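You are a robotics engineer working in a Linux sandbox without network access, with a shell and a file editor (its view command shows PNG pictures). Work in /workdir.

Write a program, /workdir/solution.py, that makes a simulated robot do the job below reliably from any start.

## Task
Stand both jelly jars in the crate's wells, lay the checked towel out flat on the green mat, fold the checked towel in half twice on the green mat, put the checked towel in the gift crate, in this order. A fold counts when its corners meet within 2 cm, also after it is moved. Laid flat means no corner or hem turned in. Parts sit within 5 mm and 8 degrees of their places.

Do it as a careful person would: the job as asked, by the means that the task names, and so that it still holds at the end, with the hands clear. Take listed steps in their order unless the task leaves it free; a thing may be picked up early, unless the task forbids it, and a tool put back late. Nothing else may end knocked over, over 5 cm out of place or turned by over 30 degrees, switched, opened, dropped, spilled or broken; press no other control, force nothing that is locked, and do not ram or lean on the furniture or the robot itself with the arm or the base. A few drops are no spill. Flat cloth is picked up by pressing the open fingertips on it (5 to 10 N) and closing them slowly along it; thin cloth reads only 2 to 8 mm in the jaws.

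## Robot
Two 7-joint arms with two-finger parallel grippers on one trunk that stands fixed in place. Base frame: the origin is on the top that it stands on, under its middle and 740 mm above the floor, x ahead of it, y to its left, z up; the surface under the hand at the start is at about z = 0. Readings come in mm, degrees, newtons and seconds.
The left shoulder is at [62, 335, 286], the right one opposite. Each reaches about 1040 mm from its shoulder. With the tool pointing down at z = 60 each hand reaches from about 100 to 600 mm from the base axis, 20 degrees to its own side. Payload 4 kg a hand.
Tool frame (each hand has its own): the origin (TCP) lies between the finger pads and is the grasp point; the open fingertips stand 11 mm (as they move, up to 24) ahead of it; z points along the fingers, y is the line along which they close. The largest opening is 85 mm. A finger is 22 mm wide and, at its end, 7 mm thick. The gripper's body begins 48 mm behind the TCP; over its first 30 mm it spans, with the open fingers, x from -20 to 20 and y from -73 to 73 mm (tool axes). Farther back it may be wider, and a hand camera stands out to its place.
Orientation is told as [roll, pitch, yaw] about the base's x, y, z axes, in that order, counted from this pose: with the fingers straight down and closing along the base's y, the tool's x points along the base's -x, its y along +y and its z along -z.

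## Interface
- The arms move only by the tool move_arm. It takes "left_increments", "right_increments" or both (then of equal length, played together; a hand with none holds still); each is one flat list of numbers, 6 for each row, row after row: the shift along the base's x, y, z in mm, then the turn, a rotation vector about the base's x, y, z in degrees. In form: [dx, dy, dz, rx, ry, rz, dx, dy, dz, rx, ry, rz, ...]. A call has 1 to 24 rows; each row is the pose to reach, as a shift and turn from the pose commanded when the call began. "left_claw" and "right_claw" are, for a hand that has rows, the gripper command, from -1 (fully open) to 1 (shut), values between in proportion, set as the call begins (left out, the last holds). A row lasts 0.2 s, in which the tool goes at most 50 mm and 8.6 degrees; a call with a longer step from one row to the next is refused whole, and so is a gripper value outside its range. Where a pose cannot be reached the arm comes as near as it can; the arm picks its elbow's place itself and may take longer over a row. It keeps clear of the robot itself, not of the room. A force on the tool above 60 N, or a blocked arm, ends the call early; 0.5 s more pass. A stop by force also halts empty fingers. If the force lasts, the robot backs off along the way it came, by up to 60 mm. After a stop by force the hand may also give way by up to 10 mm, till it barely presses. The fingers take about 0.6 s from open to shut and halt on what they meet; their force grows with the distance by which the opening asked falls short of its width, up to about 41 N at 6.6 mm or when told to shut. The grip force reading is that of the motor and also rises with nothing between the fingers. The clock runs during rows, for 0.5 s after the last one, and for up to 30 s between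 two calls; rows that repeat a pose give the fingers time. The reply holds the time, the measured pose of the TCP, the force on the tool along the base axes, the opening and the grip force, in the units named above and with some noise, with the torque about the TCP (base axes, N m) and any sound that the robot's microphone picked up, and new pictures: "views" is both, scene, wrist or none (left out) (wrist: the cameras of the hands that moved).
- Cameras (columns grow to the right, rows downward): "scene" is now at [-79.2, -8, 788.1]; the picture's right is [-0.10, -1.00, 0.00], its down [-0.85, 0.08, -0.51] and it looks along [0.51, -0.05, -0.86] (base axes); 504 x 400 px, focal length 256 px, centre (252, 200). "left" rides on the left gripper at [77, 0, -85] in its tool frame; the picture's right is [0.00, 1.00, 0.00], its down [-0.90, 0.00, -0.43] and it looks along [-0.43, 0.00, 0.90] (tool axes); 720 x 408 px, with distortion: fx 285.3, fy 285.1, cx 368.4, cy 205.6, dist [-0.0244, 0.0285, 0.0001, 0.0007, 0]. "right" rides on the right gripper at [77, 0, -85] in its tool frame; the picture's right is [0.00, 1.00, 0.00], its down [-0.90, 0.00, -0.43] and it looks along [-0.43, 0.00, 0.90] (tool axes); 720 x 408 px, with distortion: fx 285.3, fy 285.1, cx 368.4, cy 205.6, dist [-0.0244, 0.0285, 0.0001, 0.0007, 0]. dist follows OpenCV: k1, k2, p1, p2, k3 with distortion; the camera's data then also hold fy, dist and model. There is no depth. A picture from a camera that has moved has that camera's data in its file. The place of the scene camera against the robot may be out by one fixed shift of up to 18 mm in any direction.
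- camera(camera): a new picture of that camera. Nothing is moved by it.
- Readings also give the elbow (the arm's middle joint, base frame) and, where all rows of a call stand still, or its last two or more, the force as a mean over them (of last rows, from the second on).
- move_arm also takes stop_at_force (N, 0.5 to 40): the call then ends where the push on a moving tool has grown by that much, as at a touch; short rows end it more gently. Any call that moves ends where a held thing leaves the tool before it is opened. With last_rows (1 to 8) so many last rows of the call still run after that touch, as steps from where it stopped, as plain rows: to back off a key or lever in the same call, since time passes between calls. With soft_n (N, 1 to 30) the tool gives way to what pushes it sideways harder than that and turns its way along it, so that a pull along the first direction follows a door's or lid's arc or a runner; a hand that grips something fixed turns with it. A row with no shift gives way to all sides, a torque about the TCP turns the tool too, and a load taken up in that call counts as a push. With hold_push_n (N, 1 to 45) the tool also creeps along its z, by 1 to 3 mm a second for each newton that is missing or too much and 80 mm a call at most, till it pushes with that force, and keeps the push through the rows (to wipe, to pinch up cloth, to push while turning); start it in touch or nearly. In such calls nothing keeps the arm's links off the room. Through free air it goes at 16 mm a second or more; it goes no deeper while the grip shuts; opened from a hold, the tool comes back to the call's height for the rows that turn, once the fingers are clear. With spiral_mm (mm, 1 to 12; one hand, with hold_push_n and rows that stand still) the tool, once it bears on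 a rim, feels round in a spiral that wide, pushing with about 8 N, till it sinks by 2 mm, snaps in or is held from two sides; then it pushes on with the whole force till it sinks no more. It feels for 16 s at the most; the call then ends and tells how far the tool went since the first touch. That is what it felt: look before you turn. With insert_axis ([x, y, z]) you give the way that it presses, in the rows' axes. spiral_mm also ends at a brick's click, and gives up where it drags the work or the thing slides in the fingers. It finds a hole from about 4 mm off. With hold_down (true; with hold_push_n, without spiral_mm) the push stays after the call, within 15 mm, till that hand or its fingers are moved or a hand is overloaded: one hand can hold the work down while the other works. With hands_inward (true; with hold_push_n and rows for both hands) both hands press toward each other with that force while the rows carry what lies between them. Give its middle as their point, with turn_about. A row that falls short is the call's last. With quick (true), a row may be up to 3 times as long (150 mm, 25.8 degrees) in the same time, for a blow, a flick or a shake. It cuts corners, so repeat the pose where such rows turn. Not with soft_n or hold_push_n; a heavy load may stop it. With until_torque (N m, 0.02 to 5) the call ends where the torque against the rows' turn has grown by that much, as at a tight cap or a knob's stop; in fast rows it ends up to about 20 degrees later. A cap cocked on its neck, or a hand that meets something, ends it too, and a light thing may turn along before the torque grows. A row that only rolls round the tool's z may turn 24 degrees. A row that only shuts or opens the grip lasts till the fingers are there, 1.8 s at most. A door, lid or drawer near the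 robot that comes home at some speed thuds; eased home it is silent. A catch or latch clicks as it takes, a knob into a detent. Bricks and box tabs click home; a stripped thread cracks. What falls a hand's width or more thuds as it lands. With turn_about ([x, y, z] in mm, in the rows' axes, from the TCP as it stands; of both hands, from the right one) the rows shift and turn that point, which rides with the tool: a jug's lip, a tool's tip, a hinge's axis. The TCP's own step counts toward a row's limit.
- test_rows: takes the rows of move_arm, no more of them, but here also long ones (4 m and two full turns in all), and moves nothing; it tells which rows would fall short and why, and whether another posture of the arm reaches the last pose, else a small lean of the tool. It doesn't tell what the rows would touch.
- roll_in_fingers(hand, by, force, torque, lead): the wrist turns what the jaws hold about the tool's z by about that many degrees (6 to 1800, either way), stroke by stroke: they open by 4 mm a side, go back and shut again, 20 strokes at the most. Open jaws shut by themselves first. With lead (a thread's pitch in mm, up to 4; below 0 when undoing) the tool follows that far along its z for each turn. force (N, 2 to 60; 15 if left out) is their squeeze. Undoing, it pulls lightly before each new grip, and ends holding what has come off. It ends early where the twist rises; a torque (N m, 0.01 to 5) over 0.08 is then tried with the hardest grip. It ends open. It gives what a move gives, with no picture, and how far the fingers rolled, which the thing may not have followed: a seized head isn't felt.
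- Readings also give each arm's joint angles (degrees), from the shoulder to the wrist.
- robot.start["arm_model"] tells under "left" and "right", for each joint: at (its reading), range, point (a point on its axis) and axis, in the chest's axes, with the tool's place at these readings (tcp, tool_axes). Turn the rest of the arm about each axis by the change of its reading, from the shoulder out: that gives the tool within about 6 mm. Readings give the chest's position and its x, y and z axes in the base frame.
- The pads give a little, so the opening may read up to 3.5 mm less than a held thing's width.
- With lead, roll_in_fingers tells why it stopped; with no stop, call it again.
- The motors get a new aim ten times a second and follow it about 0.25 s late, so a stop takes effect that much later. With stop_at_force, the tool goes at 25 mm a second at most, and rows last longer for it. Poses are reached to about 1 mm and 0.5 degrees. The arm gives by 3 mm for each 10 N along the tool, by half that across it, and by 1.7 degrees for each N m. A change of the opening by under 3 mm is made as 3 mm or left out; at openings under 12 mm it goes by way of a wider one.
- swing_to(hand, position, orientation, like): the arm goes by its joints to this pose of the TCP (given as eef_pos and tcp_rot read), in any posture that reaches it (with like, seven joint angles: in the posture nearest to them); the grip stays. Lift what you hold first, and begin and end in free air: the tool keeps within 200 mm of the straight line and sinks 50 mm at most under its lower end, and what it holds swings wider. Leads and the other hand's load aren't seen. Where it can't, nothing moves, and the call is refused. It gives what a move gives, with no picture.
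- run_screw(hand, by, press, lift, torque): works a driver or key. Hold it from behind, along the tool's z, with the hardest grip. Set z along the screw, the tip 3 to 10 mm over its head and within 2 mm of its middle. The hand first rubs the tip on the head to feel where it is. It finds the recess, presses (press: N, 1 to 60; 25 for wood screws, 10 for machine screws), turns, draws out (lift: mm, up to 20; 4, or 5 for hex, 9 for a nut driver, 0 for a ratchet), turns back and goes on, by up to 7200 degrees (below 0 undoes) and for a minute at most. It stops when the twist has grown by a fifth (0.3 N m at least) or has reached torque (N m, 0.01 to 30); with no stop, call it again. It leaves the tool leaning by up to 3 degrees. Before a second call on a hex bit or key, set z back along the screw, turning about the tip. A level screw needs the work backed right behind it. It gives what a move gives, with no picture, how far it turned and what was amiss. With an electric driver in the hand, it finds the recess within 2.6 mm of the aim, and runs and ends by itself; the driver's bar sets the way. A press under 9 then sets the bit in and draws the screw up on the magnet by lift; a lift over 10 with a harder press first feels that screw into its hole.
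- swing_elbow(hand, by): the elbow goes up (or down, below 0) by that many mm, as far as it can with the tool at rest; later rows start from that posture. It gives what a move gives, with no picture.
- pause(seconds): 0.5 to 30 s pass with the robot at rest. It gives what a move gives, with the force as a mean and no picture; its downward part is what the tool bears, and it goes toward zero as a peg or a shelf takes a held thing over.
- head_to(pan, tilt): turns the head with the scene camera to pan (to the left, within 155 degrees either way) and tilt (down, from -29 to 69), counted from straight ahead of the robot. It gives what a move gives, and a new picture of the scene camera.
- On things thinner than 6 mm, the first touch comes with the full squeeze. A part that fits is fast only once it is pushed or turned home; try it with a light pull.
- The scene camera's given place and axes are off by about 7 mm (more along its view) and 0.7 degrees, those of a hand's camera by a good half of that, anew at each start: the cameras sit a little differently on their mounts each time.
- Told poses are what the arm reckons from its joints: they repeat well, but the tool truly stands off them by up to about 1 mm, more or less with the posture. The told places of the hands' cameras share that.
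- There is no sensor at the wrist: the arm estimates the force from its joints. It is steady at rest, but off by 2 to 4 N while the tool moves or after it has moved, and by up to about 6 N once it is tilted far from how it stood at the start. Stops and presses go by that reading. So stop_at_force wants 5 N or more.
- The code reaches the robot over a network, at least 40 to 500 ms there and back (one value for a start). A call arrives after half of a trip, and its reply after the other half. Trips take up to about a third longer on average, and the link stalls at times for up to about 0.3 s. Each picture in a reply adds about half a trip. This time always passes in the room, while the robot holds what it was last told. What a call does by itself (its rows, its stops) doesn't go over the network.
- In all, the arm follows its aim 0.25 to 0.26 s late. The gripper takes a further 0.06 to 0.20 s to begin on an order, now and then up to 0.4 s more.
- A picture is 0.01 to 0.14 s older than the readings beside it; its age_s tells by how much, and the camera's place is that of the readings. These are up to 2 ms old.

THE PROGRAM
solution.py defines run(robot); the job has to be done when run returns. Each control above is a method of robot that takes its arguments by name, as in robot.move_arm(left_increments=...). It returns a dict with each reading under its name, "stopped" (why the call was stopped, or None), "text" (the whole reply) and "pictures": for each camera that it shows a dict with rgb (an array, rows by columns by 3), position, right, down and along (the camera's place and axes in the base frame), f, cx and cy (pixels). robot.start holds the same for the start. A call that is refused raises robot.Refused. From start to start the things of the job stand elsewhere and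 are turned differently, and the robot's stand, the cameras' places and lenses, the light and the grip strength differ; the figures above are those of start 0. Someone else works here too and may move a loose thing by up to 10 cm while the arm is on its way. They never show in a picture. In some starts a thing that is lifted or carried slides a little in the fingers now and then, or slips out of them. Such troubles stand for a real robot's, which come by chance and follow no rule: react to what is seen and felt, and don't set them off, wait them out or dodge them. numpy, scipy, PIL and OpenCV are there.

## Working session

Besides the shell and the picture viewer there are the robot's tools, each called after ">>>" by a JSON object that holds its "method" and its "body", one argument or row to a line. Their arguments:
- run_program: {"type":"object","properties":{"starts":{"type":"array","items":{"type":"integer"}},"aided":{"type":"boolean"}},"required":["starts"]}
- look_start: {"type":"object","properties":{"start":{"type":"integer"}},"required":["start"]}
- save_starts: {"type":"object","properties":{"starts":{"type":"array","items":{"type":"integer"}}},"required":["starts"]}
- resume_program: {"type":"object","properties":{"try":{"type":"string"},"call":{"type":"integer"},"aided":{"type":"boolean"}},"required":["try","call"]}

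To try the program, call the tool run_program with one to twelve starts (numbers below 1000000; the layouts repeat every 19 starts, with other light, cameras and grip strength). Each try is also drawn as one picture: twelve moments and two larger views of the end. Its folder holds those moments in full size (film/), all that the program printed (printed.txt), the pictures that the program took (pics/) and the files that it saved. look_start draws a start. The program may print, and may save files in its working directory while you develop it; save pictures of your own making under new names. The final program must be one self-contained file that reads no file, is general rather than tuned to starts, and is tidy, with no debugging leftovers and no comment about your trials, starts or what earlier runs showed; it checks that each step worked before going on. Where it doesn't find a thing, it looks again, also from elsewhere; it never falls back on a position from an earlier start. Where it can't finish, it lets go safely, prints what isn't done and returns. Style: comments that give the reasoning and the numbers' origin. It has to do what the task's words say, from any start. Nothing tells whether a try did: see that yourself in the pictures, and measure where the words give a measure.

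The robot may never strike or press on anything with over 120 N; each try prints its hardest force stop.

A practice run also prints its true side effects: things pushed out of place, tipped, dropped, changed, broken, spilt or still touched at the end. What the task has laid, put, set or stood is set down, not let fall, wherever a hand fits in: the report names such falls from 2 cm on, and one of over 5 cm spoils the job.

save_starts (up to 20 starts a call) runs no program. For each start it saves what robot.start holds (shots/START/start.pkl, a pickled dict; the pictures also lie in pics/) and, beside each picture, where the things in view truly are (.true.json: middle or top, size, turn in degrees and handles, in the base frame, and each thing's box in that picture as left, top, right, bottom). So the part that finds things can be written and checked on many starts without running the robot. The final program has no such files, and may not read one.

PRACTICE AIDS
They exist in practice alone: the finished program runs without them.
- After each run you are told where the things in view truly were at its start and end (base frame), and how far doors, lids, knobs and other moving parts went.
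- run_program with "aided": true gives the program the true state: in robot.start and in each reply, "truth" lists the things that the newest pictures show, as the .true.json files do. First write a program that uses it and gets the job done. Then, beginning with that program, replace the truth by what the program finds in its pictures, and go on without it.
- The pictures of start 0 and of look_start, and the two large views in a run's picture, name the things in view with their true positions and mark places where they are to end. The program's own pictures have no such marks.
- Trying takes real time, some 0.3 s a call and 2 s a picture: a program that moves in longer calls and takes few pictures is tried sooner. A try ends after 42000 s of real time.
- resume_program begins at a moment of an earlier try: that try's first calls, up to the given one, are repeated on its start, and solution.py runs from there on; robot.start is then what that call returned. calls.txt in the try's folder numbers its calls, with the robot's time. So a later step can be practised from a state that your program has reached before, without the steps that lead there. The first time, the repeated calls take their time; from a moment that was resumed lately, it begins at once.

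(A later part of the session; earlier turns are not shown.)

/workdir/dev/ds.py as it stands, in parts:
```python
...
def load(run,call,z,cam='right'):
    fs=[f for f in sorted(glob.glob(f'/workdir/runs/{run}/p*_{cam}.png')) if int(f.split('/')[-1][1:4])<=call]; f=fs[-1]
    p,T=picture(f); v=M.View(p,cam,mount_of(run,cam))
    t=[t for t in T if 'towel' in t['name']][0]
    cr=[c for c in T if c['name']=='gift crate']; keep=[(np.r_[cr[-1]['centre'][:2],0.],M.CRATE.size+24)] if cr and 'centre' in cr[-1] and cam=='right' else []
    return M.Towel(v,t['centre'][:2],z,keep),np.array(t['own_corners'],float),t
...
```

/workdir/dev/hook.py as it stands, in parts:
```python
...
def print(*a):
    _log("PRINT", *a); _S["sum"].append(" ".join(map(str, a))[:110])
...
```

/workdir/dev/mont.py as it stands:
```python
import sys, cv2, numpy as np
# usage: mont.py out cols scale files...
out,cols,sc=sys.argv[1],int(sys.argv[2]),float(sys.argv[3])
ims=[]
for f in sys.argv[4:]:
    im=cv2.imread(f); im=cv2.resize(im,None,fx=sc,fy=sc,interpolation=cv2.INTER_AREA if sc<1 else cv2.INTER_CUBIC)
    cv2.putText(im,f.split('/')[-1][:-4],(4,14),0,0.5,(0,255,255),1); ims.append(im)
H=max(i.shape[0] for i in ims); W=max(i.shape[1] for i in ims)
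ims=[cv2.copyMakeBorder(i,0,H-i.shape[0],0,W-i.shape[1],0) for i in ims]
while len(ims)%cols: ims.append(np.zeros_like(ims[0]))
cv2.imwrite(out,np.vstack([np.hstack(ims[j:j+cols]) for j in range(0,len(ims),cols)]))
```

```bash
cd /workdir; cat runs/096_start278/log.txt | cut -c1-220 | head -90; echo; cat runs/096_start279/log.txt | cut -c1-220 | head -90
```

```text
1 park.swing t 3.8 {'hand': 'left', 'position': [420.0, 290.0, 283.0], 'orientation': [0.0, 0.0, 89.99999999999999], 'like': [-10, 25, -45, 90, 18, 75, 55]} 
2 park.swing t 8.5 {'hand': 'right', 'position': [420.0, -290.0, 283.0], 'orientation': [0.0, 0.0, -89.99999999999999], 'like': [-45, 25, -50, 90, 22, 75, 55]} 
3 look.try_move t 12.9 {'left_claw': -1.0, 'right_claw': -1.0}  l:[421.1 270.1 341.2   0.2  21.9   0.1] F[-0.8, 2.5, -1.9] w85.3  q[-23  35 -60  18 147] r:[ 420.6 -269.6  340.8    0.1   22.1   -0.1] F[-1.1, 0.7, -1.5] w8
4 look.try_move t 19.4 {'left_claw': -1.0, 'right_claw': -1.0}  l:[399.2 224.5 292.3 159.1  -4.8   0.1] F[0.9, 0.6, 0.5] w85.3  q[ -9   4 -30   4   0] r:[ 403.  -278.8  291.9 -159.6   -4.3   -0.2] F[0.4, 0.6, 0.2] w85.3 
5 look.try_move t 21.4 {'left_claw': -1.0, 'right_claw': -1.0}  l:[385.3 196.3 262.  179.6  -8.3   0.1] F[0.1, 0.7, 0.1] w85.3  q[ -4   3 -31   6 -29] r:[ 392.  -283.9  262.5 -180.2   -8.    -0.4] F[0.3, -0.1, 0.1] w85.3
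NOTE survey [np.float64(137.0), np.float64(104.0)] [ 283.6 -221.2   -0. ] [302.1 184.9  -0.1] {'left': array([-3.1,  2.4,  1.9,  0.5, -0.1, -0.2]), 'right': array([-0.5,  2.4,  2.1, -0.3, -0.4,  0.2])} -296.0847341545179
6 look.try_move t 26.4 {'left_claw': -1.0, 'right_claw': -1.0}  l:[399.  244.5 298.3 180.4 -11.8  -0.2] F[0.4, 0.4, 0.3] w85.3  q[-10  -2 -26   2 -17] r:[ 420.7 -380.8  259.8  -89.9   -0.4    0.1] F[0.1, 0.5, -0.7] w85.3
7 stand_both.pick t 29.6 {'left_claw': -1.0}  l:[401.5 355.4 160.3 183.2  -0.2   0.3] F[0.5, -0.7, 0.3] w85.3  q[-19  14 -17   5  -4]
8 stand_both.pick t 31.4 {'left_claw': -1.0}  l:[402.2 354.7  85.5 183.3   0.3  -0.2] F[-0.7, 1.8, 0.7] w85.3  q[-17  23 -16  11 -11]
9 pick.grasp t 33.0   l:[402.  355.8  84.5 183.7  -0.1   0.2] F[0.6, 0.5, 0.4] w85.3  q[-17  23 -16  11 -10]
10 pick.grasp t 35.5 {'stop_at_force': 12}  l:[401.8 355.3  41.1 183.3  -0.1   0.2] F[1.6, 0.5, 1.0] w85.3  q[-14  29 -13  14 -13]
11 pick.grasp t 37.5 {'left_claw': 1.0}  l:[401.7 355.6  41.3 183.2  -0.1  -0. ] F[0.9, 0.1, 3.0] w56.0  q[-14  29 -13  14 -13]
12 stand_both.seat t 39.2  STOP stopped in row 3 (left hand): the held thing left the tool;  l:[401.6 355.2 110.8 183.2  -0.2  -0.2] F[1.3, 2.6, -1.5] w20.0  q[-17  20 -17   9  -8]
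PRINT Trying a jar again: stopped in row 3 (left hand): the held thing left the tool; the commanded pose is now the measured one
13 let_go.try_move t 41.2 {'left_claw': -0.84}  l:[401.5 355.1 110.8 183.2  -0.2  -0.2] F[2.2, 2.0, -0.9] w78.8  q[-17  20 -17   9  -8]
14 let_go.try_move t 42.2   l:[402.1 355.3 140.2 183.2  -0.4  -0.2] F[0.7, 1.2, -0.2] w78.8  q[-18  16 -18   7  -7]
15 look.try_move t 44.8 {'left_claw': -1.0, 'right_claw': -1.0}  l:[398.4 244.7 298.2 179.8 -11.9  -0.1] F[0.3, 1.4, 0.1] w85.3  q[-10  -2 -26   2 -16] r:[ 419.7 -380.9  259.8  -90.     0.2    0. ] F[0.1, 0.4, -0.4] w85.
16 look.try_move t 49.9 {'left_claw': -1.0, 'right_claw': -1.0}  l:[329.7 336.7 309.9  90.3  -0.1  10. ] F[2.2, 1.3, 1.3] w85.3  q[-19  -4  -4 -10 105] r:[ 420.2 -381.2  260.4  -89.9   -0.3    0.1] F[-0.5, 0.3, -1.0] w85
17 look.try_move t 53.1 {'left_claw': -1.0, 'right_claw': -1.0}  l:[540.7 337.6 310.   89.8   0.3   9.9] F[0.8, 1.0, -0.5] w85.3  q[-13  24  -9  -5  95] r:[ 420.2 -381.3  259.6  -90.     0.2    0. ] F[-0.3, 0.5, -1.0] w8
18 look.try_move t 56.3 {'left_claw': -1.0, 'right_claw': -1.0}  l:[539.6  97.4 310.4  90.   -0.1  10. ] F[-0.1, 1.4, 0.3] w85.3  q[ 12  28 -13  -2  66] r:[ 420.2 -381.3  260.7  -90.     0.2    0. ] F[-0.3, 0.1, -2.0] w8
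19 look.try_move t 59.5 {'left_claw': -1.0, 'right_claw': -1.0}  l:[329.7  96.8 310.3  89.9  -0.2  10. ] F[1.3, 1.7, 1.3] w85.3  q[ 14   2 -19  -7  58] r:[ 419.6 -381.1  260.   -90.    -0.3   -0. ] F[-0.1, -0.1, -1.4] w8
20 look.try_move t 63.5 {'left_claw': -1.0, 'right_claw': -1.0}  l:[330.5 537.6 310.2  90.   -0.2  10.1] F[-1.0, 0.9, 1.0] w85.3  q[-24   9  24 -10 140] r:[ 419.5 -381.   260.   -90.     0.2    0. ] F[-0.2, 0.1, -0.9] w8
21 look.try_move t 66.5 {'left_claw': -1.0, 'right_claw': -1.0}  l:[520.4 537.  309.9  90.1   0.2   9.9] F[-1.5, 1.6, 1.3] w85.3  q[-19  31  21 -18 127] r:[ 420.4 -381.2  259.5  -90.    -0.1   -0. ] F[-0.4, 0.4, -1.5] w8
22 stand_both.pick t 71.7 {'left_claw': -1.0}  l:[501.8 411.9 160.5 189.8  -0.    0.1] F[0.3, 2.0, -0.7] w85.3  q[ 18  30  44 -23  23]
23 stand_both.pick t 73.5 {'left_claw': -1.0}  l:[503.8 413.1  85.9 190.4  -0.    0.1] F[0.5, 0.9, 0.8] w85.3  q[ 15  37  40 -30  28]
24 pick.grasp t 74.9   l:[503.3 411.7  83.4 189.9  -0.    0.1] F[-0.4, 0.5, 0.9] w85.3  q[ 15  37  40 -30  28]
25 pick.grasp t 77.4 {'stop_at_force': 12}  l:[503.3 411.3  41.9 189.9   0.1  -0.4] F[-0.8, 0.8, 2.3] w85.3  q[ 13  41  36 -33  30]
26 pick.grasp t 79.4 {'left_claw': 1.0}  l:[503.3 411.9  42.7 189.7   0.1  -0.3] F[0.6, 0.1, 2.5] w55.2  q[ 13  41  36 -33  31]
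27 stand_both.seat t 80.8   l:[503.2 411.1 111.8 189.7   0.1  -0.4] F[-0.4, 1.1, -3.7] w55.2  q[ 17  35  42 -27  26]
28 stand_both.seat t 84.2   l:[438.1 115.  112.4 179.5  -0.   -0.2] F[0.9, 1.7, -0.8] w54.7  q[ 57  32  40 -25  -4]
29 stand_both.seat t 85.5   l:[438.5 115.1 112.8 179.2  -0.   -0.2] F[0.7, 1.7, -1.5] w54.7  q[ 56  32  40 -25  -4]
30 stand_both.seat t 89.1 {'stop_at_force': 8} STOP stopped in row 10 (left hand): the force on the tool changed l:[437.8 114.8  54.  179.5   0.1  -0.2] F[-1.2, -0.1, -1.2] w54.7  q[ 53  38  35 -30   0]
31 let_go.try_move t 90.3 {'stop_at_force': 8} STOP stopped in row 2 (left hand): the force on the tool changed  l:[438.6 114.6  54.  179.5   0.1  -0.2] F[0.2, -0.1, -2.0] w54.7  q[ 53  38  35 -30   0]
32 let_go.try_move t 91.9 {'left_claw': -0.84}  l:[438.7 114.7  54.  179.5  -0.   -0.2] F[0.3, 0.1, 0.6] w78.4  q[ 53  38  35 -30   0]
33 let_go.try_move t 93.1   l:[438.4 114.5 140.4 179.5  -0.1  -0.1] F[1.0, 2.9, 0.4] w78.4  q[ 57  29  40 -22  -7]
34 look.try_move t 95.9 {'left_claw': -1.0, 'right_claw': -1.0}  l:[400.2 241.7 297.7 179.9 -12.   -0.2] F[-0.2, 0.5, 0.9] w85.3  q[ 71  -5  49   9 -25] r:[ 420.6 -381.1  259.8  -90.    -0.3   -0. ] F[0.0, 0.5, -1.1] w85
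35 look.try_move t 101.0 {'left_claw': -1.0, 'right_claw': -1.0}  l:[329.9 337.2 310.1  89.9  -0.2   9.9] F[0.7, 1.1, -0.3] w85.3  q[ 86 -32  63  19  62] r:[ 419.6 -381.3  260.7  -89.9    0.2    0. ] F[0.2, 0.2, -1.7] w8
36 look.try_move t 104.2 {'left_claw': -1.0, 'right_claw': -1.0}  l:[540.4 336.9 310.   89.9   0.   10. ] F[0.1, 1.7, 1.4] w85.3  q[132 -41 100  31  66] r:[ 419.5 -381.3  260.   -90.     0.2    0. ] F[0.3, -0.2, -1.2] w8
37 look.try_move t 107.4 {'left_claw': -1.0, 'right_claw': -1.0}  l:[539.9  96.8 310.4  89.9   0.   10. ] F[0.6, 1.4, 0.1] w85.3  q[165 -41 108  32  43] r:[ 420.3 -381.8  260.   -90.     0.2    0. ] F[-0.1, -0.3, -0.9] w
38 look.try_move t 110.6 {'left_claw': -1.0, 'right_claw': -1.0}  l:[330.2  97.8 309.7  90.5   0.1   9.8] F[1.4, 1.2, 0.7] w85.3  q[135 -19  82  14  34] r:[ 419.5 -380.3  259.6  -90.    -0.3   -0. ] F[0.8, -0.9, -1.6] w8
39 look.try_move t 114.6 {'left_claw': -1.0, 'right_claw': -1.0}  l:[329.8 537.1 310.3  90.    0.   10. ] F[-0.7, 0.9, -0.5] w85.3  q[ 86 -56  62  42  70] r:[ 420.3 -381.2  260.   -90.    -0.3   -0. ] F[1.1, -0.2, -1.6] 
40 look.try_move t 117.5 {'left_claw': -1.0, 'right_claw': -1.0}  l:[519.9 536.8 310.9  89.9  -0.1  10.3] F[-0.9, 2.6, -0.5] w85.3  q[117 -55  85  49  81] r:[ 420.2 -381.5  259.9  -90.     0.2    0. ] F[0.9, -0.2, -1.3] 
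PRINT Not done: a jar is not in its well
41 let_go.try_move t 119.1   l:[519.9 536.8 311.   89.9  -0.1  10.2] F[-1.0, 2.6, -0.6] w85.3  q[117 -55  85  49  81] r:[ 420.2 -381.4  259.9  -90.     0.2    0. ] F[0.9, -0.2, -1.2] w85.3  q[-45  14 -46  11  86]
42 park.swing t 126.8 {'hand': 'left', 'position': [420.0, 198.84799734682366, 283.0], 'orientation': [0.0, 0.0, 89.99999999999999], 'like': [-10, 25, -45, 90, 18, 75, 55]} 

1 park.swing t 4.4 {'hand': 'left', 'position': [420.0, 290.0, 283.0], 'orientation': [0.0, 0.0, 89.99999999999999], 'like': [-10, 25, -45, 90, 18, 75, 55]} 
2 park.swing t 9.0 {'hand': 'right', 'position': [420.0, -290.0, 283.0], 'orientation': [0.0, 0.0, -89.99999999999999], 'like': [-45, 25, -50, 90, 22, 75, 55]} 
3 look.try_move t 13.2 {'left_claw': -1.0, 'right_claw': -1.0}  l:[421.2 269.4 341.3  -0.2  22.    0. ] F[-2.1, 0.7, -0.9] w85.2  q[-22  35 -58  18 148] r:[ 420.9 -270.3  341.2   -0.1   22.2   -0. ] F[1.5, 0.2, -0.8] w85
4 look.try_move t 19.3 {'left_claw': -1.0, 'right_claw': -1.0}  l:[404.  222.1 292.5 159.1  -4.6   0. ] F[-2.3, 1.5, -0.1] w85.2  q[ -7   5 -28   4  -1] r:[ 405.7 -275.3  292.  -159.4   -4.1   -0.1] F[1.0, 1.0, -1.6] w85
5 look.try_move t 21.1 {'left_claw': -1.0, 'right_claw': -1.0}  l:[393.7 192.4 262.  180.1  -8.1   0.2] F[-0.6, 1.1, -0.3] w85.2  q[ -2   4 -29   6 -30] r:[ 396.8 -279.   262.4 -180.1   -7.8   -0.3] F[1.2, -0.1, 0.3] w85
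NOTE survey [np.float64(156.0), np.float64(116.0)] [ 284.3 -220.1    0.1] [302.3 185.7   0. ] {'left': array([ 0.6, -1.5, -7.8, -0.3, -0.3, -0. ]), 'right': array([ 1.2, -2.3,  8.6, -0.1, -0.4,  0.3])} -296.9764662482868
6 look.try_move t 25.8 {'left_claw': -1.0, 'right_claw': -1.0}  l:[399.2 245.8 298.5 179.7 -11.9  -0.3] F[-0.7, -0.9, -1.1] w85.2  q[ -8  -2 -24   3 -17] r:[ 419.9 -380.2  259.4  -90.    -0.    -0. ] F[-0.5, 0.9, 0.6] w8
7 look.try_move t 30.6 {'left_claw': -1.0, 'right_claw': -1.0}  l:[329.4 337.2 309.9  90.1   0.4   9.9] F[0.3, 0.2, -0.8] w85.2  q[-16  -3  -3  -9 105] r:[ 419.9 -380.1  259.5  -90.    -0.    -0. ] F[-0.4, 0.6, 0.5] w85.
8 stand_both.pick t 35.4 {'left_claw': -1.0}  l:[397.8 402.3 160.3 191.3  -0.1  -0.1] F[0.9, -0.4, -0.2] w85.2  q[-16  14  -5   2  -1]
9 stand_both.pick t 37.0 {'left_claw': -1.0}  l:[397.7 401.7  86.  191.3  -0.1  -0.1] F[0.0, 2.6, 0.5] w85.2  q[-15  22  -4   3  -2]
10 stand_both.pick t 39.1 {'left_claw': -1.0}  l:[446.4 418.7 160.  192.2   0.1   0.2] F[-0.6, 0.5, -0.9] w85.2  q[-16  20  -4   1   0]
11 stand_both.pick t 40.7 {'left_claw': -1.0}  l:[447.6 416.7  86.1 192.2   0.3  -0.3] F[-0.6, 0.3, -0.9] w85.2  q[-15  27  -3   3  -2]
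12 pick.grasp t 41.8   l:[446.8 416.7  84.2 191.7  -0.3  -0.2] F[-0.8, 0.2, -0.9] w85.2  q[-15  27  -3   3  -1]
13 pick.grasp t 44.1 {'stop_at_force': 12}  l:[447.  416.3  40.6 192.2  -0.1   0.2] F[-1.0, 1.3, 1.7] w85.2  q[-15  33  -3   3  -2]
14 pick.grasp t 46.0 {'left_claw': 1.0}  l:[447.1 416.3  40.7 192.2  -0.    0.1] F[-1.1, 0.9, 1.8] w55.5  q[-15  33  -3   3  -2]
15 stand_both.seat t 47.4   l:[447.5 416.5 111.2 192.2   0.1   0.1] F[-0.5, 1.8, -3.7] w55.5  q[-15  25  -3   2  -1]
16 stand_both.seat t 50.4   l:[438.2 119.  109.9 179.7   0.1   0.2] F[-0.7, 0.9, -3.0] w55.5  q[ 22  29  -8   5 -33]
17 stand_both.seat t 51.4   l:[438.2 118.7 111.1 180.2   0.1   0.2] F[-0.7, 1.3, -3.3] w55.5  q[ 22  29  -8   5 -34]
18 stand_both.seat t 55.0 {'stop_at_force': 8} STOP stopped in row 10 (left hand): the force on the tool changed l:[438.3 118.1  45.6 180.2   0.1   0.2] F[-1.9, 1.5, -1.1] w55.5  q[ 23  35  -8   7 -35]
19 let_go.try_move t 56.5 {'left_claw': -0.84}  l:[438.4 118.1  45.6 180.2   0.1   0.2] F[-1.8, 1.6, 1.7] w78.0  q[ 23  35  -8   7 -35]
20 let_go.try_move t 57.8   l:[439.1 118.6 140.4 180.2  -0.2  -0.2] F[-1.4, 1.8, 0.7] w78.0  q[ 22  26  -9   5 -34]
21 look.try_move t 60.4 {'left_claw': -1.0, 'right_claw': -1.0}  l:[398.8 245.4 298.7 179.8 -12.    0. ] F[0.3, 0.2, 0.0] w85.2  q[ 12  -2  -4   3 -17] r:[ 420.1 -380.2  260.5  -90.    -0.     0.1] F[0.5, 0.5, 0.1] w85.2
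22 look.try_move t 65.2 {'left_claw': -1.0, 'right_claw': -1.0}  l:[329.6 336.9 309.6  90.    0.2  10. ] F[-1.0, 1.8, 0.0] w85.2  q[  3  -4  15  -8 104] r:[ 419.9 -380.2  259.4  -90.    -0.    -0. ] F[0.0, -0.1, -1.5] w8
23 stand_both.pick t 70.3 {'left_claw': -1.0}  l:[277.5 394.9 159.7 195.4   6.8   1.8] F[0.4, 1.9, 0.8] w85.2  q[-3  4 14 -1  2]
24 stand_both.pick t 71.9 {'left_claw': -1.0}  l:[275.5 393.9  86.5 195.4   6.8   1.8] F[1.6, 1.2, 1.3] w85.2  q[-5 15 13 -5  7]
25 pick.grasp t 73.0   l:[275.6 393.8  83.9 195.4   6.8   1.8] F[0.9, 0.4, 0.9] w84.8  q[-5 15 13 -5  7]
26 pick.grasp t 75.4 {'stop_at_force': 12}  l:[275.6 395.3  40.9 195.7   6.9   2.1] F[0.1, 0.2, 0.5] w85.2  q[-9 24 10 -9 12]
27 pick.grasp t 77.2 {'left_claw': 1.0}  l:[275.7 395.1  41.1 195.7   6.9   2.1] F[0.2, 0.2, 0.6] w55.2  q[-8 23 10 -9 12]
28 stand_both.seat t 78.8  STOP stopped in row 3 (left hand): the held thing left the tool;  l:[275.6 394.8 111.1 195.7   6.8   2.1] F[-1.5, 2.4, -1.3] w17.6  q[-5 11 14 -3  6]
PRINT Trying a jar again: stopped in row 3 (left hand): the held thing left the tool; the commanded pose is now the measured one
29 let_go.try_move t 80.6 {'left_claw': -0.84}  l:[275.5 395.1 111.1 195.7   6.8   2.1] F[-1.8, 2.4, -1.3] w78.4  q[-5 11 14 -3  6]
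30 let_go.try_move t 81.5   l:[275.7 395.5 140.6 195.7   6.7   2.1] F[0.2, 0.8, -2.3] w78.4  q[-4  7 14 -2  4]
31 look.try_move t 84.3 {'left_claw': -1.0, 'right_claw': -1.0}  l:[398.8 244.9 297.5 180.2 -11.7   0.1] F[-2.7, 0.4, -2.0] w85.2  q[ 11  -2  -5   3 -18] r:[ 419.9 -380.3  259.4  -90.    -0.     0.1] F[-0.1, -0.2, -1.5] 
32 look.try_move t 89.1 {'left_claw': -1.0, 'right_claw': -1.0}  l:[330.2 336.4 310.7  89.9  -0.2  10.3] F[-0.2, -0.1, -2.5] w85.2  q[  2  -4  15  -9 104] r:[ 420.1 -380.4  260.3  -90.    -0.    -0. ] F[0.9, 0.1, -0.3] w
33 look.try_move t 92.0 {'left_claw': -1.0, 'right_claw': -1.0}  l:[540.2 337.8 309.4  89.9   0.   10.2] F[-1.4, 1.8, 1.3] w85.2  q[  0  24  14 -15 103] r:[ 420.3 -379.1  260.5  -90.    -0.    -0. ] F[0.7, 0.0, -1.0] w85
34 look.try_move t 94.8 {'left_claw': -1.0, 'right_claw': -1.0}  l:[539.8  96.5 310.8  89.9   0.    9.7] F[-1.8, 0.5, -1.3] w85.2  q[ 25  28  10 -14  74] r:[ 420.  -380.3  259.4  -90.    -0.    -0. ] F[1.2, -0.1, -0.8] w
35 look.try_move t 97.7 {'left_claw': -1.0, 'right_claw': -1.0}  l:[329.8  97.9 310.1  90.    0.2  10.2] F[0.5, 1.5, -1.2] w85.2  q[35  2  3 -9 60] r:[ 420.  -380.6  260.3  -90.    -0.     0.1] F[0.9, -0.5, -0.9] w85.2  
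36 look.try_move t 101.3 {'left_claw': -1.0, 'right_claw': -1.0}  l:[330.4 537.1 310.   90.3  -0.2   9.8] F[-1.0, 2.4, 0.2] w85.2  q[ -3  11  50 -14 145] r:[ 420.  -379.5  260.3  -90.    -0.     0.1] F[-0.1, -0.3, -0.5] 
37 look.try_move t 104.0 {'left_claw': -1.0, 'right_claw': -1.0}  l:[519.6 536.8 310.5  89.9   0.2  10.1] F[0.4, 0.1, 0.4] w85.2  q[ -7  34  45 -31 136] r:[ 419.7 -380.4  259.3  -90.    -0.1   -0.5] F[0.4, -0.3, -0.3] w8
PRINT Not done: a jar is not in its well
38 let_go.try_move t 105.2   l:[519.4 536.8 310.7  89.9   0.2  10.1] F[0.4, 0.1, 0.4] w85.2  q[ -7  34  45 -31 136] r:[ 419.7 -380.4  259.3  -90.    -0.1   -0.5] F[0.4, -0.3, -0.3] w85.2  q[-46  14 -47  10  86]
39 park.swing t 110.3 {'hand': 'left', 'position': [420.0, 199.86159898476413, 283.0], 'orientation': [0.0, 0.0, 89.99999999999999], 'like': [-10, 25, -45, 90, 18, 75, 55]} 
```

```bash
cd /workdir; ls runs/096_start278 | head -80; cat runs/096_start278/printed.txt | tail -20; cat dev/hook.py; python3 dev/mont.py /tmp/m.png 2 1 runs/096_start278/p012*left.png runs/096_start278/p015*left.png runs/096_start278/p017*left.png runs/096_start279/p028*left.png runs/096_start279/p031*left.png runs/096_start279/p032*left.png
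```

```text
calls.txt
film
film.png
log.txt
p003_try_move_left.json
p003_try_move_left.png
p003_try_move_right.json
p003_try_move_right.png
p005_try_move_left.json
p005_try_move_left.png
p005_try_move_right.json
p005_try_move_right.png
p006_try_move_left.json
p006_try_move_left.png
p006_try_move_right.json
p006_try_move_right.png
p007_pick_left.json
p007_pick_left.png
p008_pick_left.json
p008_pick_left.png
p015_try_move_left.json
p015_try_move_left.png
p015_try_move_right.json
p015_try_move_right.png
p016_try_move_left.json
p016_try_move_left.png
p016_try_move_right.json
p016_try_move_right.png
p017_try_move_left.json
p017_try_move_left.png
p017_try_move_right.json
p017_try_move_right.png
p018_try_move_left.json
p018_try_move_left.png
p018_try_move_right.json
p018_try_move_right.png
p019_try_move_left.json
p019_try_move_left.png
p019_try_move_right.json
p019_try_move_right.png
p020_try_move_left.json
p020_try_move_left.png
p020_try_move_right.json
p020_try_move_right.png
p021_try_move_left.json
p021_try_move_left.png
p021_try_move_right.json
p021_try_move_right.png
p022_pick_left.json
p022_pick_left.png
p023_pick_left.json
p023_pick_left.png
p034_try_move_left.json
p034_try_move_left.png
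p034_try_move_right.json
p034_try_move_right.png
p035_try_move_left.json
p035_try_move_left.png
p035_try_move_right.json
p035_try_move_right.png
p036_try_move_left.json
p036_try_move_left.png
p036_try_move_right.json
p036_try_move_right.png
p037_try_move_left.json
p037_try_move_left.png
p037_try_move_right.json
p037_try_move_right.png
p038_try_move_left.json
p038_try_move_left.png
p038_try_move_right.json
p038_try_move_right.png
p039_try_move_left.json
p039_try_move_left.png
p039_try_move_right.json
p039_try_move_right.png
p040_try_move_left.json
p040_try_move_left.png
p040_try_move_right.json
p040_try_move_right.png
Trying a jar again: stopped in row 3 (left hand): the held thing left the tool; the commanded pose is now the  | Not done: a jar is not in its well | sim 127s wall 315s


# ================================================================ development only
import builtins, json, time, traceback
np.set_printoptions(precision=1, suppress=True, linewidth=250)
_LOG = open("log.txt", "w")
_S = {"n": 0, "truth": {}, "sum": [], "t": 0, "k": 0, "t0": time.time(), "cap": 1e9}
def _log(*a): builtins.print(*a, file=_LOG, flush=True)
def print(*a):
    _log("PRINT", *a); _S["sum"].append(" ".join(map(str, a))[:110])
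def _truth_line():
    t = _S["truth"].get("checked towel")
    if not t: return ""
    c = np.array(t["own_corners"], float); d = dist(c[:, None], c)
    return f"open {t['lies_open']} top {t['top_z']} own {c.astype(int).tolist()} d03 {d[0,3]:.0f} d12 {d[1,2]:.0f} d01 {d[0,1]:.0f} d23 {d[2,3]:.0f} dmax {d.max():.0f}"
def note(*a):
    if a[0] == "towel":
        t = a[1]; tr = _S["truth"].get("checked towel", {}); _S["k"] += 1
        im = draw(t, tr.get("own_corners", []))
        cv2.putText(im, f"{_S['n']} a{t.area/436/297:.2f} {tr.get('lies_open','')}", (100, 130), 0, .6, (0, 255, 255), 2)
        cv2.imwrite(f"t{_S['k']:02d}_{_S['n']:03d}.png", im)
        _log("TOWEL", _S["n"], f"area {t.area/436/297:.2f}", _truth_line())
        c = np.array(tr.get("own_corners", np.zeros((4, 3))), float); d = dist(c[:, None], c)
        _S["sum"].append(f"{t.area/436/297:.2f}" + (f"[{d.max():.0f}]" if d[0, 3] + d[1, 2] < 150 and tr and _S["k"] > 1 else ""))
    else: _log("NOTE", *a)
class _Proxy:
    def __init__(s, robot):
        s.r, s.start, s.Refused = robot, robot.start, robot.Refused; s.arms = Arms(s); s.keep(robot.start)
    def keep(s, st):
        for t in st.get("truth") or []: _S["truth"][t["name"]] = t
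    def __getattr__(s, name):
        def call(**k):
            import sys
            f = sys._getframe(1); names = []
            while f and len(names) < 4:
                names.append(f.f_code.co_name); f = f.f_back
            tag = ".".join([n for n in names if n not in ("move", "can_follow", "call", "run", "_run", "follow")][:2][::-1])
            if time.time() - _S["t0"] > _S["cap"]: raise KeyError("wall cap")
            st = getattr(s.r, name)(**k); _S["n"] += 1
            if name == "test_rows":
                _log(_S["n"], "test", st["text"][:260]); return st
            s.keep(st)
            if "time" in st: s.arms.reading = st; _S["t"] = st["time"]
            opts = {a: (round(float(b), 2) if isinstance(b, float) else b) for a, b in k.items() if "increments" not in a and a != "views"}
            _log(_S["n"], tag, "t", _S["t"], opts or "", "STOP " + st["stopped"][:60] if st.get("stopped") else "",
                 *[f"{h[0]}:{s.arms.pose(h)} F{st[h+'_contact_force']} w{st[h+'_grip_width']} {np.round(st[h+'_torque'][:2], 2).tolist() if 'hold_push_n' in k else ''} q{np.array(st[h+'_joint angles'])[[0,1,2,4,6]].astype(int)}" for h in HANDS if h + "_increments" in k])
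            for c, p in (st.get("pictures") or {}).items():
                cv2.imwrite(f"p{_S['n']:03d}_{tag.split('.')[-1]}_{c}.png", np.asarray(p["rgb"])[..., ::-1])
                json.dump({"cam": {a: np.array(b).tolist() for a, b in p.items() if a != "rgb"}, "truth": st.get("truth")},
                          open(f"p{_S['n']:03d}_{tag.split('.')[-1]}_{c}.json", "w"))
            if st.get("pictures") and st.get("truth") and "look" not in tag and "try_move" not in tag and "pick" not in tag: _log("      ", _truth_line())
            return st
        return call
STARTS={(569,264):0,(537,324):1,(558,366):2,(414,348):3,(558,291):4,(276,435):5,(602,305):6,(473,343):7,(602,107):8,(477,364):9,(503,331):10,(503,233):11,(502,411):12,(398,402):13,(352,363):14,(379,381):15,(236,285):16,(469,362):16,(262,369):17,(502,362):18}
def which(robot):
    for t in robot.start.get('truth') or []:
        if 'jar' in t['name'] and tuple(int(v) for v in t['centre'][:2]) in STARTS: return STARTS[tuple(int(v) for v in t['centre'][:2])]
_run = run
def run(robot):
    t0 = time.time()
    try:
        setup(which(robot))
        _run(_Proxy(robot))
    except Exception:
        _log(traceback.format_exc()); _S["sum"].append(traceback.format_exc().strip().split("\n")[-1][:150])
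    builtins.print(" | ".join(_S["sum"]), f"| sim {_S['t']:.0f}s wall {time.time()-t0:.0f}s")
def resumed(mat, crate, left, right):
    def survey(self):
        self.boxes.update({MAT: np.array(mat), CRATE: np.array(crate)})
        self.mounts.update(left=np.array(left), right=np.array(right))
    Bench.survey = survey
    Jars.stand_both = lambda self: None[ WARN:0@0.020] global loadsave.cpp:275 findDecoder imread_('runs/096_start278/p012*left.png'): can't open/read file: check file path/integrity
Traceback (most recent call last):
  File "/workdir/dev/mont.py", line 6, in <module>
    im=cv2.imread(f); im=cv2.resize(im,None,fx=sc,fy=sc,interpolation=cv2.INTER_AREA if sc<1 else cv2.INTER_CUBIC)
                         ~~~~~~~~~~^^^^^^^^^^^^^^^^^^^^^^^^^^^^^^^^^^^^^^^^^^^^^^^^^^^^^^^^^^^^^^^^^^^^^^^^^^^^^^^
cv2.error: OpenCV(4.12.0) /io/opencv/modules/imgproc/src/resize.cpp:4208: error: (-215:Assertion failed) !ssize.empty() in function 'resize'
```

```bash
cd /workdir; grep -l "held thing left the tool" runs/*/log.txt | while read f; do grep -H -E "^[0-9]+ (stand_both|seat|pick).*held thing" $f | cut -c1-230; done; cat shots/0/pics/*scene.true.json 2>/dev/null | head -80; ls shots/0 shots/0/pics
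```

```text
runs/006_start0/log.txt:23 stand_both.seat t 57.4  STOP stopped in row 3 (left hand): the held thing left the tool;  l:[438.5 252.   93.6 180.2   0.   -0.1] F[-1.4, 1.5, -0.8] w15.2
runs/006_start6/log.txt:26 stand_both.seat t 64.1  STOP stopped in row 5 (left hand): the held thing left the tool;  l:[355.8 282.8  94.7 181.7  21.5   0.6] F[-0.7, 0.9, -0.6] w0.0
runs/072_start221/log.txt:25 stand_both.seat t 63.7  STOP stopped in row 2 (left hand): the held thing left the tool;  l:[502.1 411.8  94.9 189.9  -0.   -0. ] F[-0.4, 0.4, 0.1] w0.0  q[-13  31  -4   3  -2]
runs/086_start235/log.txt:26 stand_both.seat t 83.5  STOP stopped in row 3 (left hand): the held thing left the tool;  l:[276.9 343.1 111.7 182.3   9.    0.6] F[1.3, 0.9, -0.8] w0.0  q[ 9 12 15 -4  6]
runs/087_start252/log.txt:26 stand_both.seat t 77.2  STOP stopped in row 3 (left hand): the held thing left the tool;  l:[274.5 433.1 111.6 204.7   4.6   2. ] F[-0.3, 0.2, 0.5] w0.0  q[-11  11  17  -4   6]
runs/096_start274/log.txt:16 stand_both.seat t 66.2  STOP stopped in row 6 (left hand): the held thing left the tool;  l:[490.4  45.2 111.3 172.8   0.2  -0.2] F[0.1, -1.4, 0.4] w0.0  q[ 40  37  11  -8 -19]
runs/096_start274/log.txt:39 stand_both.seat t 117.8  STOP stopped in row 3 (left hand): the held thing left the tool;  l:[462.3 248.6 111.3 167.5  -0.2   0. ] F[-0.5, -2.9, 0.7] w32.4  q[ 32  27  30 -18  19]
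runs/096_start278/log.txt:12 stand_both.seat t 39.2  STOP stopped in row 3 (left hand): the held thing left the tool;  l:[401.6 355.2 110.8 183.2  -0.2  -0.2] F[1.3, 2.6, -1.5] w20.0  q[-17  20 -17   9  -8]
runs/096_start279/log.txt:28 stand_both.seat t 78.8  STOP stopped in row 3 (left hand): the held thing left the tool;  l:[275.6 394.8 111.1 195.7   6.8   2.1] F[-1.5, 2.4, -1.3] w17.6  q[-5 11 14 -3  6]
{"time_s": 0.0, "things": [{"name": "cactus jelly jar", "centre": [569.0, 264.0, 41.0], "size": [56.0, 56.0, 82.0], "yaw": -40.0, "tilt": 0, "foot_top_z": [0.0, 82.0], "box": [155, 151, 175, 174]}, {"name": "cactus jelly jar", "centre": [441.0, 357.0, 41.0], "size": [56.0, 56.0, 82.0], "yaw": 64.0, "tilt": 0, "foot_top_z": [0.0, 82.0], "box": [124, 181, 147, 204]}, {"name": "checked towel", "centre": [578.0, -309.0, 25.0], "corners": [[656.0, -263.0, 33.0], [488.0, -209.0, 1.0], [458.0, -281.0, 19.0], [684.0, -408.0, 25.0]], "top_z": 73.0, "own_corners": [[684.0, -408.0, 25.0], [593.0, -399.0, 1.0], [488.0, -209.0, 1.0], [617.0, -369.0, 46.0]], "lies_open": 0.19, "box": [290, 133, 332, 180]}, {"name": "green mat", "top": [285.0, -220.0, 2.0], "size": [530.0, 380.0], "yaw": 90.0}, {"name": "gift crate", "top": [269.0, 185.0, 5.0], "size": [196.0, 267.0], "yaw": 90.0}, {"name": "gift crate", "centre": [303.0, 185.0, 20.0], "size": [208.0, 347.0, 40.0], "yaw": 90.0, "tilt": 0, "foot_top_z": [0.0, 40.0], "box": [146, 179, 219, 284]}]}shots/0:
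pics
start.pkl

shots/0/pics:
000_left.json
000_left.png
000_left.true.json
000_right.json
000_right.png
000_right.true.json
000_scene.json
000_scene.png
000_scene.true.json
```

```bash
cd /workdir; python3 dev/mont.py /tmp/m.png 2 1 runs/096_start278/p008*left.png runs/096_start278/p015*left.png runs/096_start278/p017*left.png runs/096_start278/p022*left.png runs/096_start279/p031*left.png runs/096_start279/p032*left.png; python3 - <<E
import json,glob
for f in ["096_start278/p015_try_move_left","096_start278/p017_try_move_left","096_start278/p040_try_move_left","096_start279/p031_try_move_left","096_start279/p032_try_move_left","096_start279/p037_try_move_left"]:
    j=json.load(open("runs/"+f+".json"))
    print(f,[t for t in j["truth"] if "jar" in t["name"]])
E
cat runs/096_start278/calls.txt | head -14
```

```text
096_start278/p015_try_move_left [{'name': 'cactus jelly jar', 'centre': [503.0, 413.0, 41.0], 'size': [56.0, 56.0, 82.0], 'yaw': 110.0, 'tilt': 0, 'foot_top_z': [0.0, 82.0]}, {'name': 'cactus jelly jar', 'centre': [483.0, 359.0, 27.0], 'size': [56.0, 56.0, 82.0], 'yaw': 61.0, 'tilt': 90, 'foot_top_z': [-5.0, 60.0]}]
096_start278/p017_try_move_left [{'name': 'cactus jelly jar', 'centre': [503.0, 413.0, 41.0], 'size': [56.0, 56.0, 82.0], 'yaw': 110.0, 'tilt': 0, 'foot_top_z': [0.0, 82.0]}, {'name': 'cactus jelly jar', 'centre': [483.0, 359.0, 27.0], 'size': [56.0, 56.0, 82.0], 'yaw': 61.0, 'tilt': 90, 'foot_top_z': [-5.0, 60.0]}]
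096_start278/p040_try_move_left [{'name': 'cactus jelly jar', 'centre': [438.0, 115.0, 46.0], 'size': [56.0, 56.0, 82.0], 'yaw': 100.0, 'tilt': 0, 'foot_top_z': [5.0, 87.0]}, {'name': 'cactus jelly jar', 'centre': [482.0, 356.0, 28.0], 'size': [56.0, 56.0, 82.0], 'yaw': 61.0, 'tilt': 90, 'foot_top_z': [-8.0, 64.0]}]
096_start279/p031_try_move_left [{'name': 'cactus jelly jar', 'centre': [439.0, 118.0, 46.0], 'size': [56.0, 56.0, 82.0], 'yaw': 97.0, 'tilt': 0, 'foot_top_z': [5.0, 87.0]}, {'name': 'cactus jelly jar', 'centre': [253.0, 471.0, 28.0], 'size': [56.0, 56.0, 82.0], 'yaw': -142.0, 'tilt': 90, 'foot_top_z': [-4.0, 61.0]}]
096_start279/p032_try_move_left [{'name': 'cactus jelly jar', 'centre': [439.0, 118.0, 46.0], 'size': [56.0, 56.0, 82.0], 'yaw': 97.0, 'tilt': 0, 'foot_top_z': [5.0, 87.0]}, {'name': 'cactus jelly jar', 'centre': [253.0, 471.0, 28.0], 'size': [56.0, 56.0, 82.0], 'yaw': -142.0, 'tilt': 90, 'foot_top_z': [-4.0, 61.0]}]
096_start279/p037_try_move_left [{'name': 'cactus jelly jar', 'centre': [439.0, 118.0, 46.0], 'size': [56.0, 56.0, 82.0], 'yaw': 97.0, 'tilt': 0, 'foot_top_z': [5.0, 87.0]}, {'name': 'cactus jelly jar', 'centre': [253.0, 471.0, 28.0], 'size': [56.0, 56.0, 82.0], 'yaw': -142.0, 'tilt': 90, 'foot_top_z': [-4.0, 61.0]}]
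1 3.8 s swing_to
2 8.5 s swing_to
3 12.9 s move_arm
4 19.4 s move_arm
5 21.4 s move_arm
6 26.4 s move_arm
7 29.6 s move_arm
8 31.4 s move_arm
9 33.0 s move_arm
10 35.5 s move_arm
11 37.5 s move_arm
12 39.2 s move_arm
13 41.2 s move_arm
14 42.2 s move_arm
```

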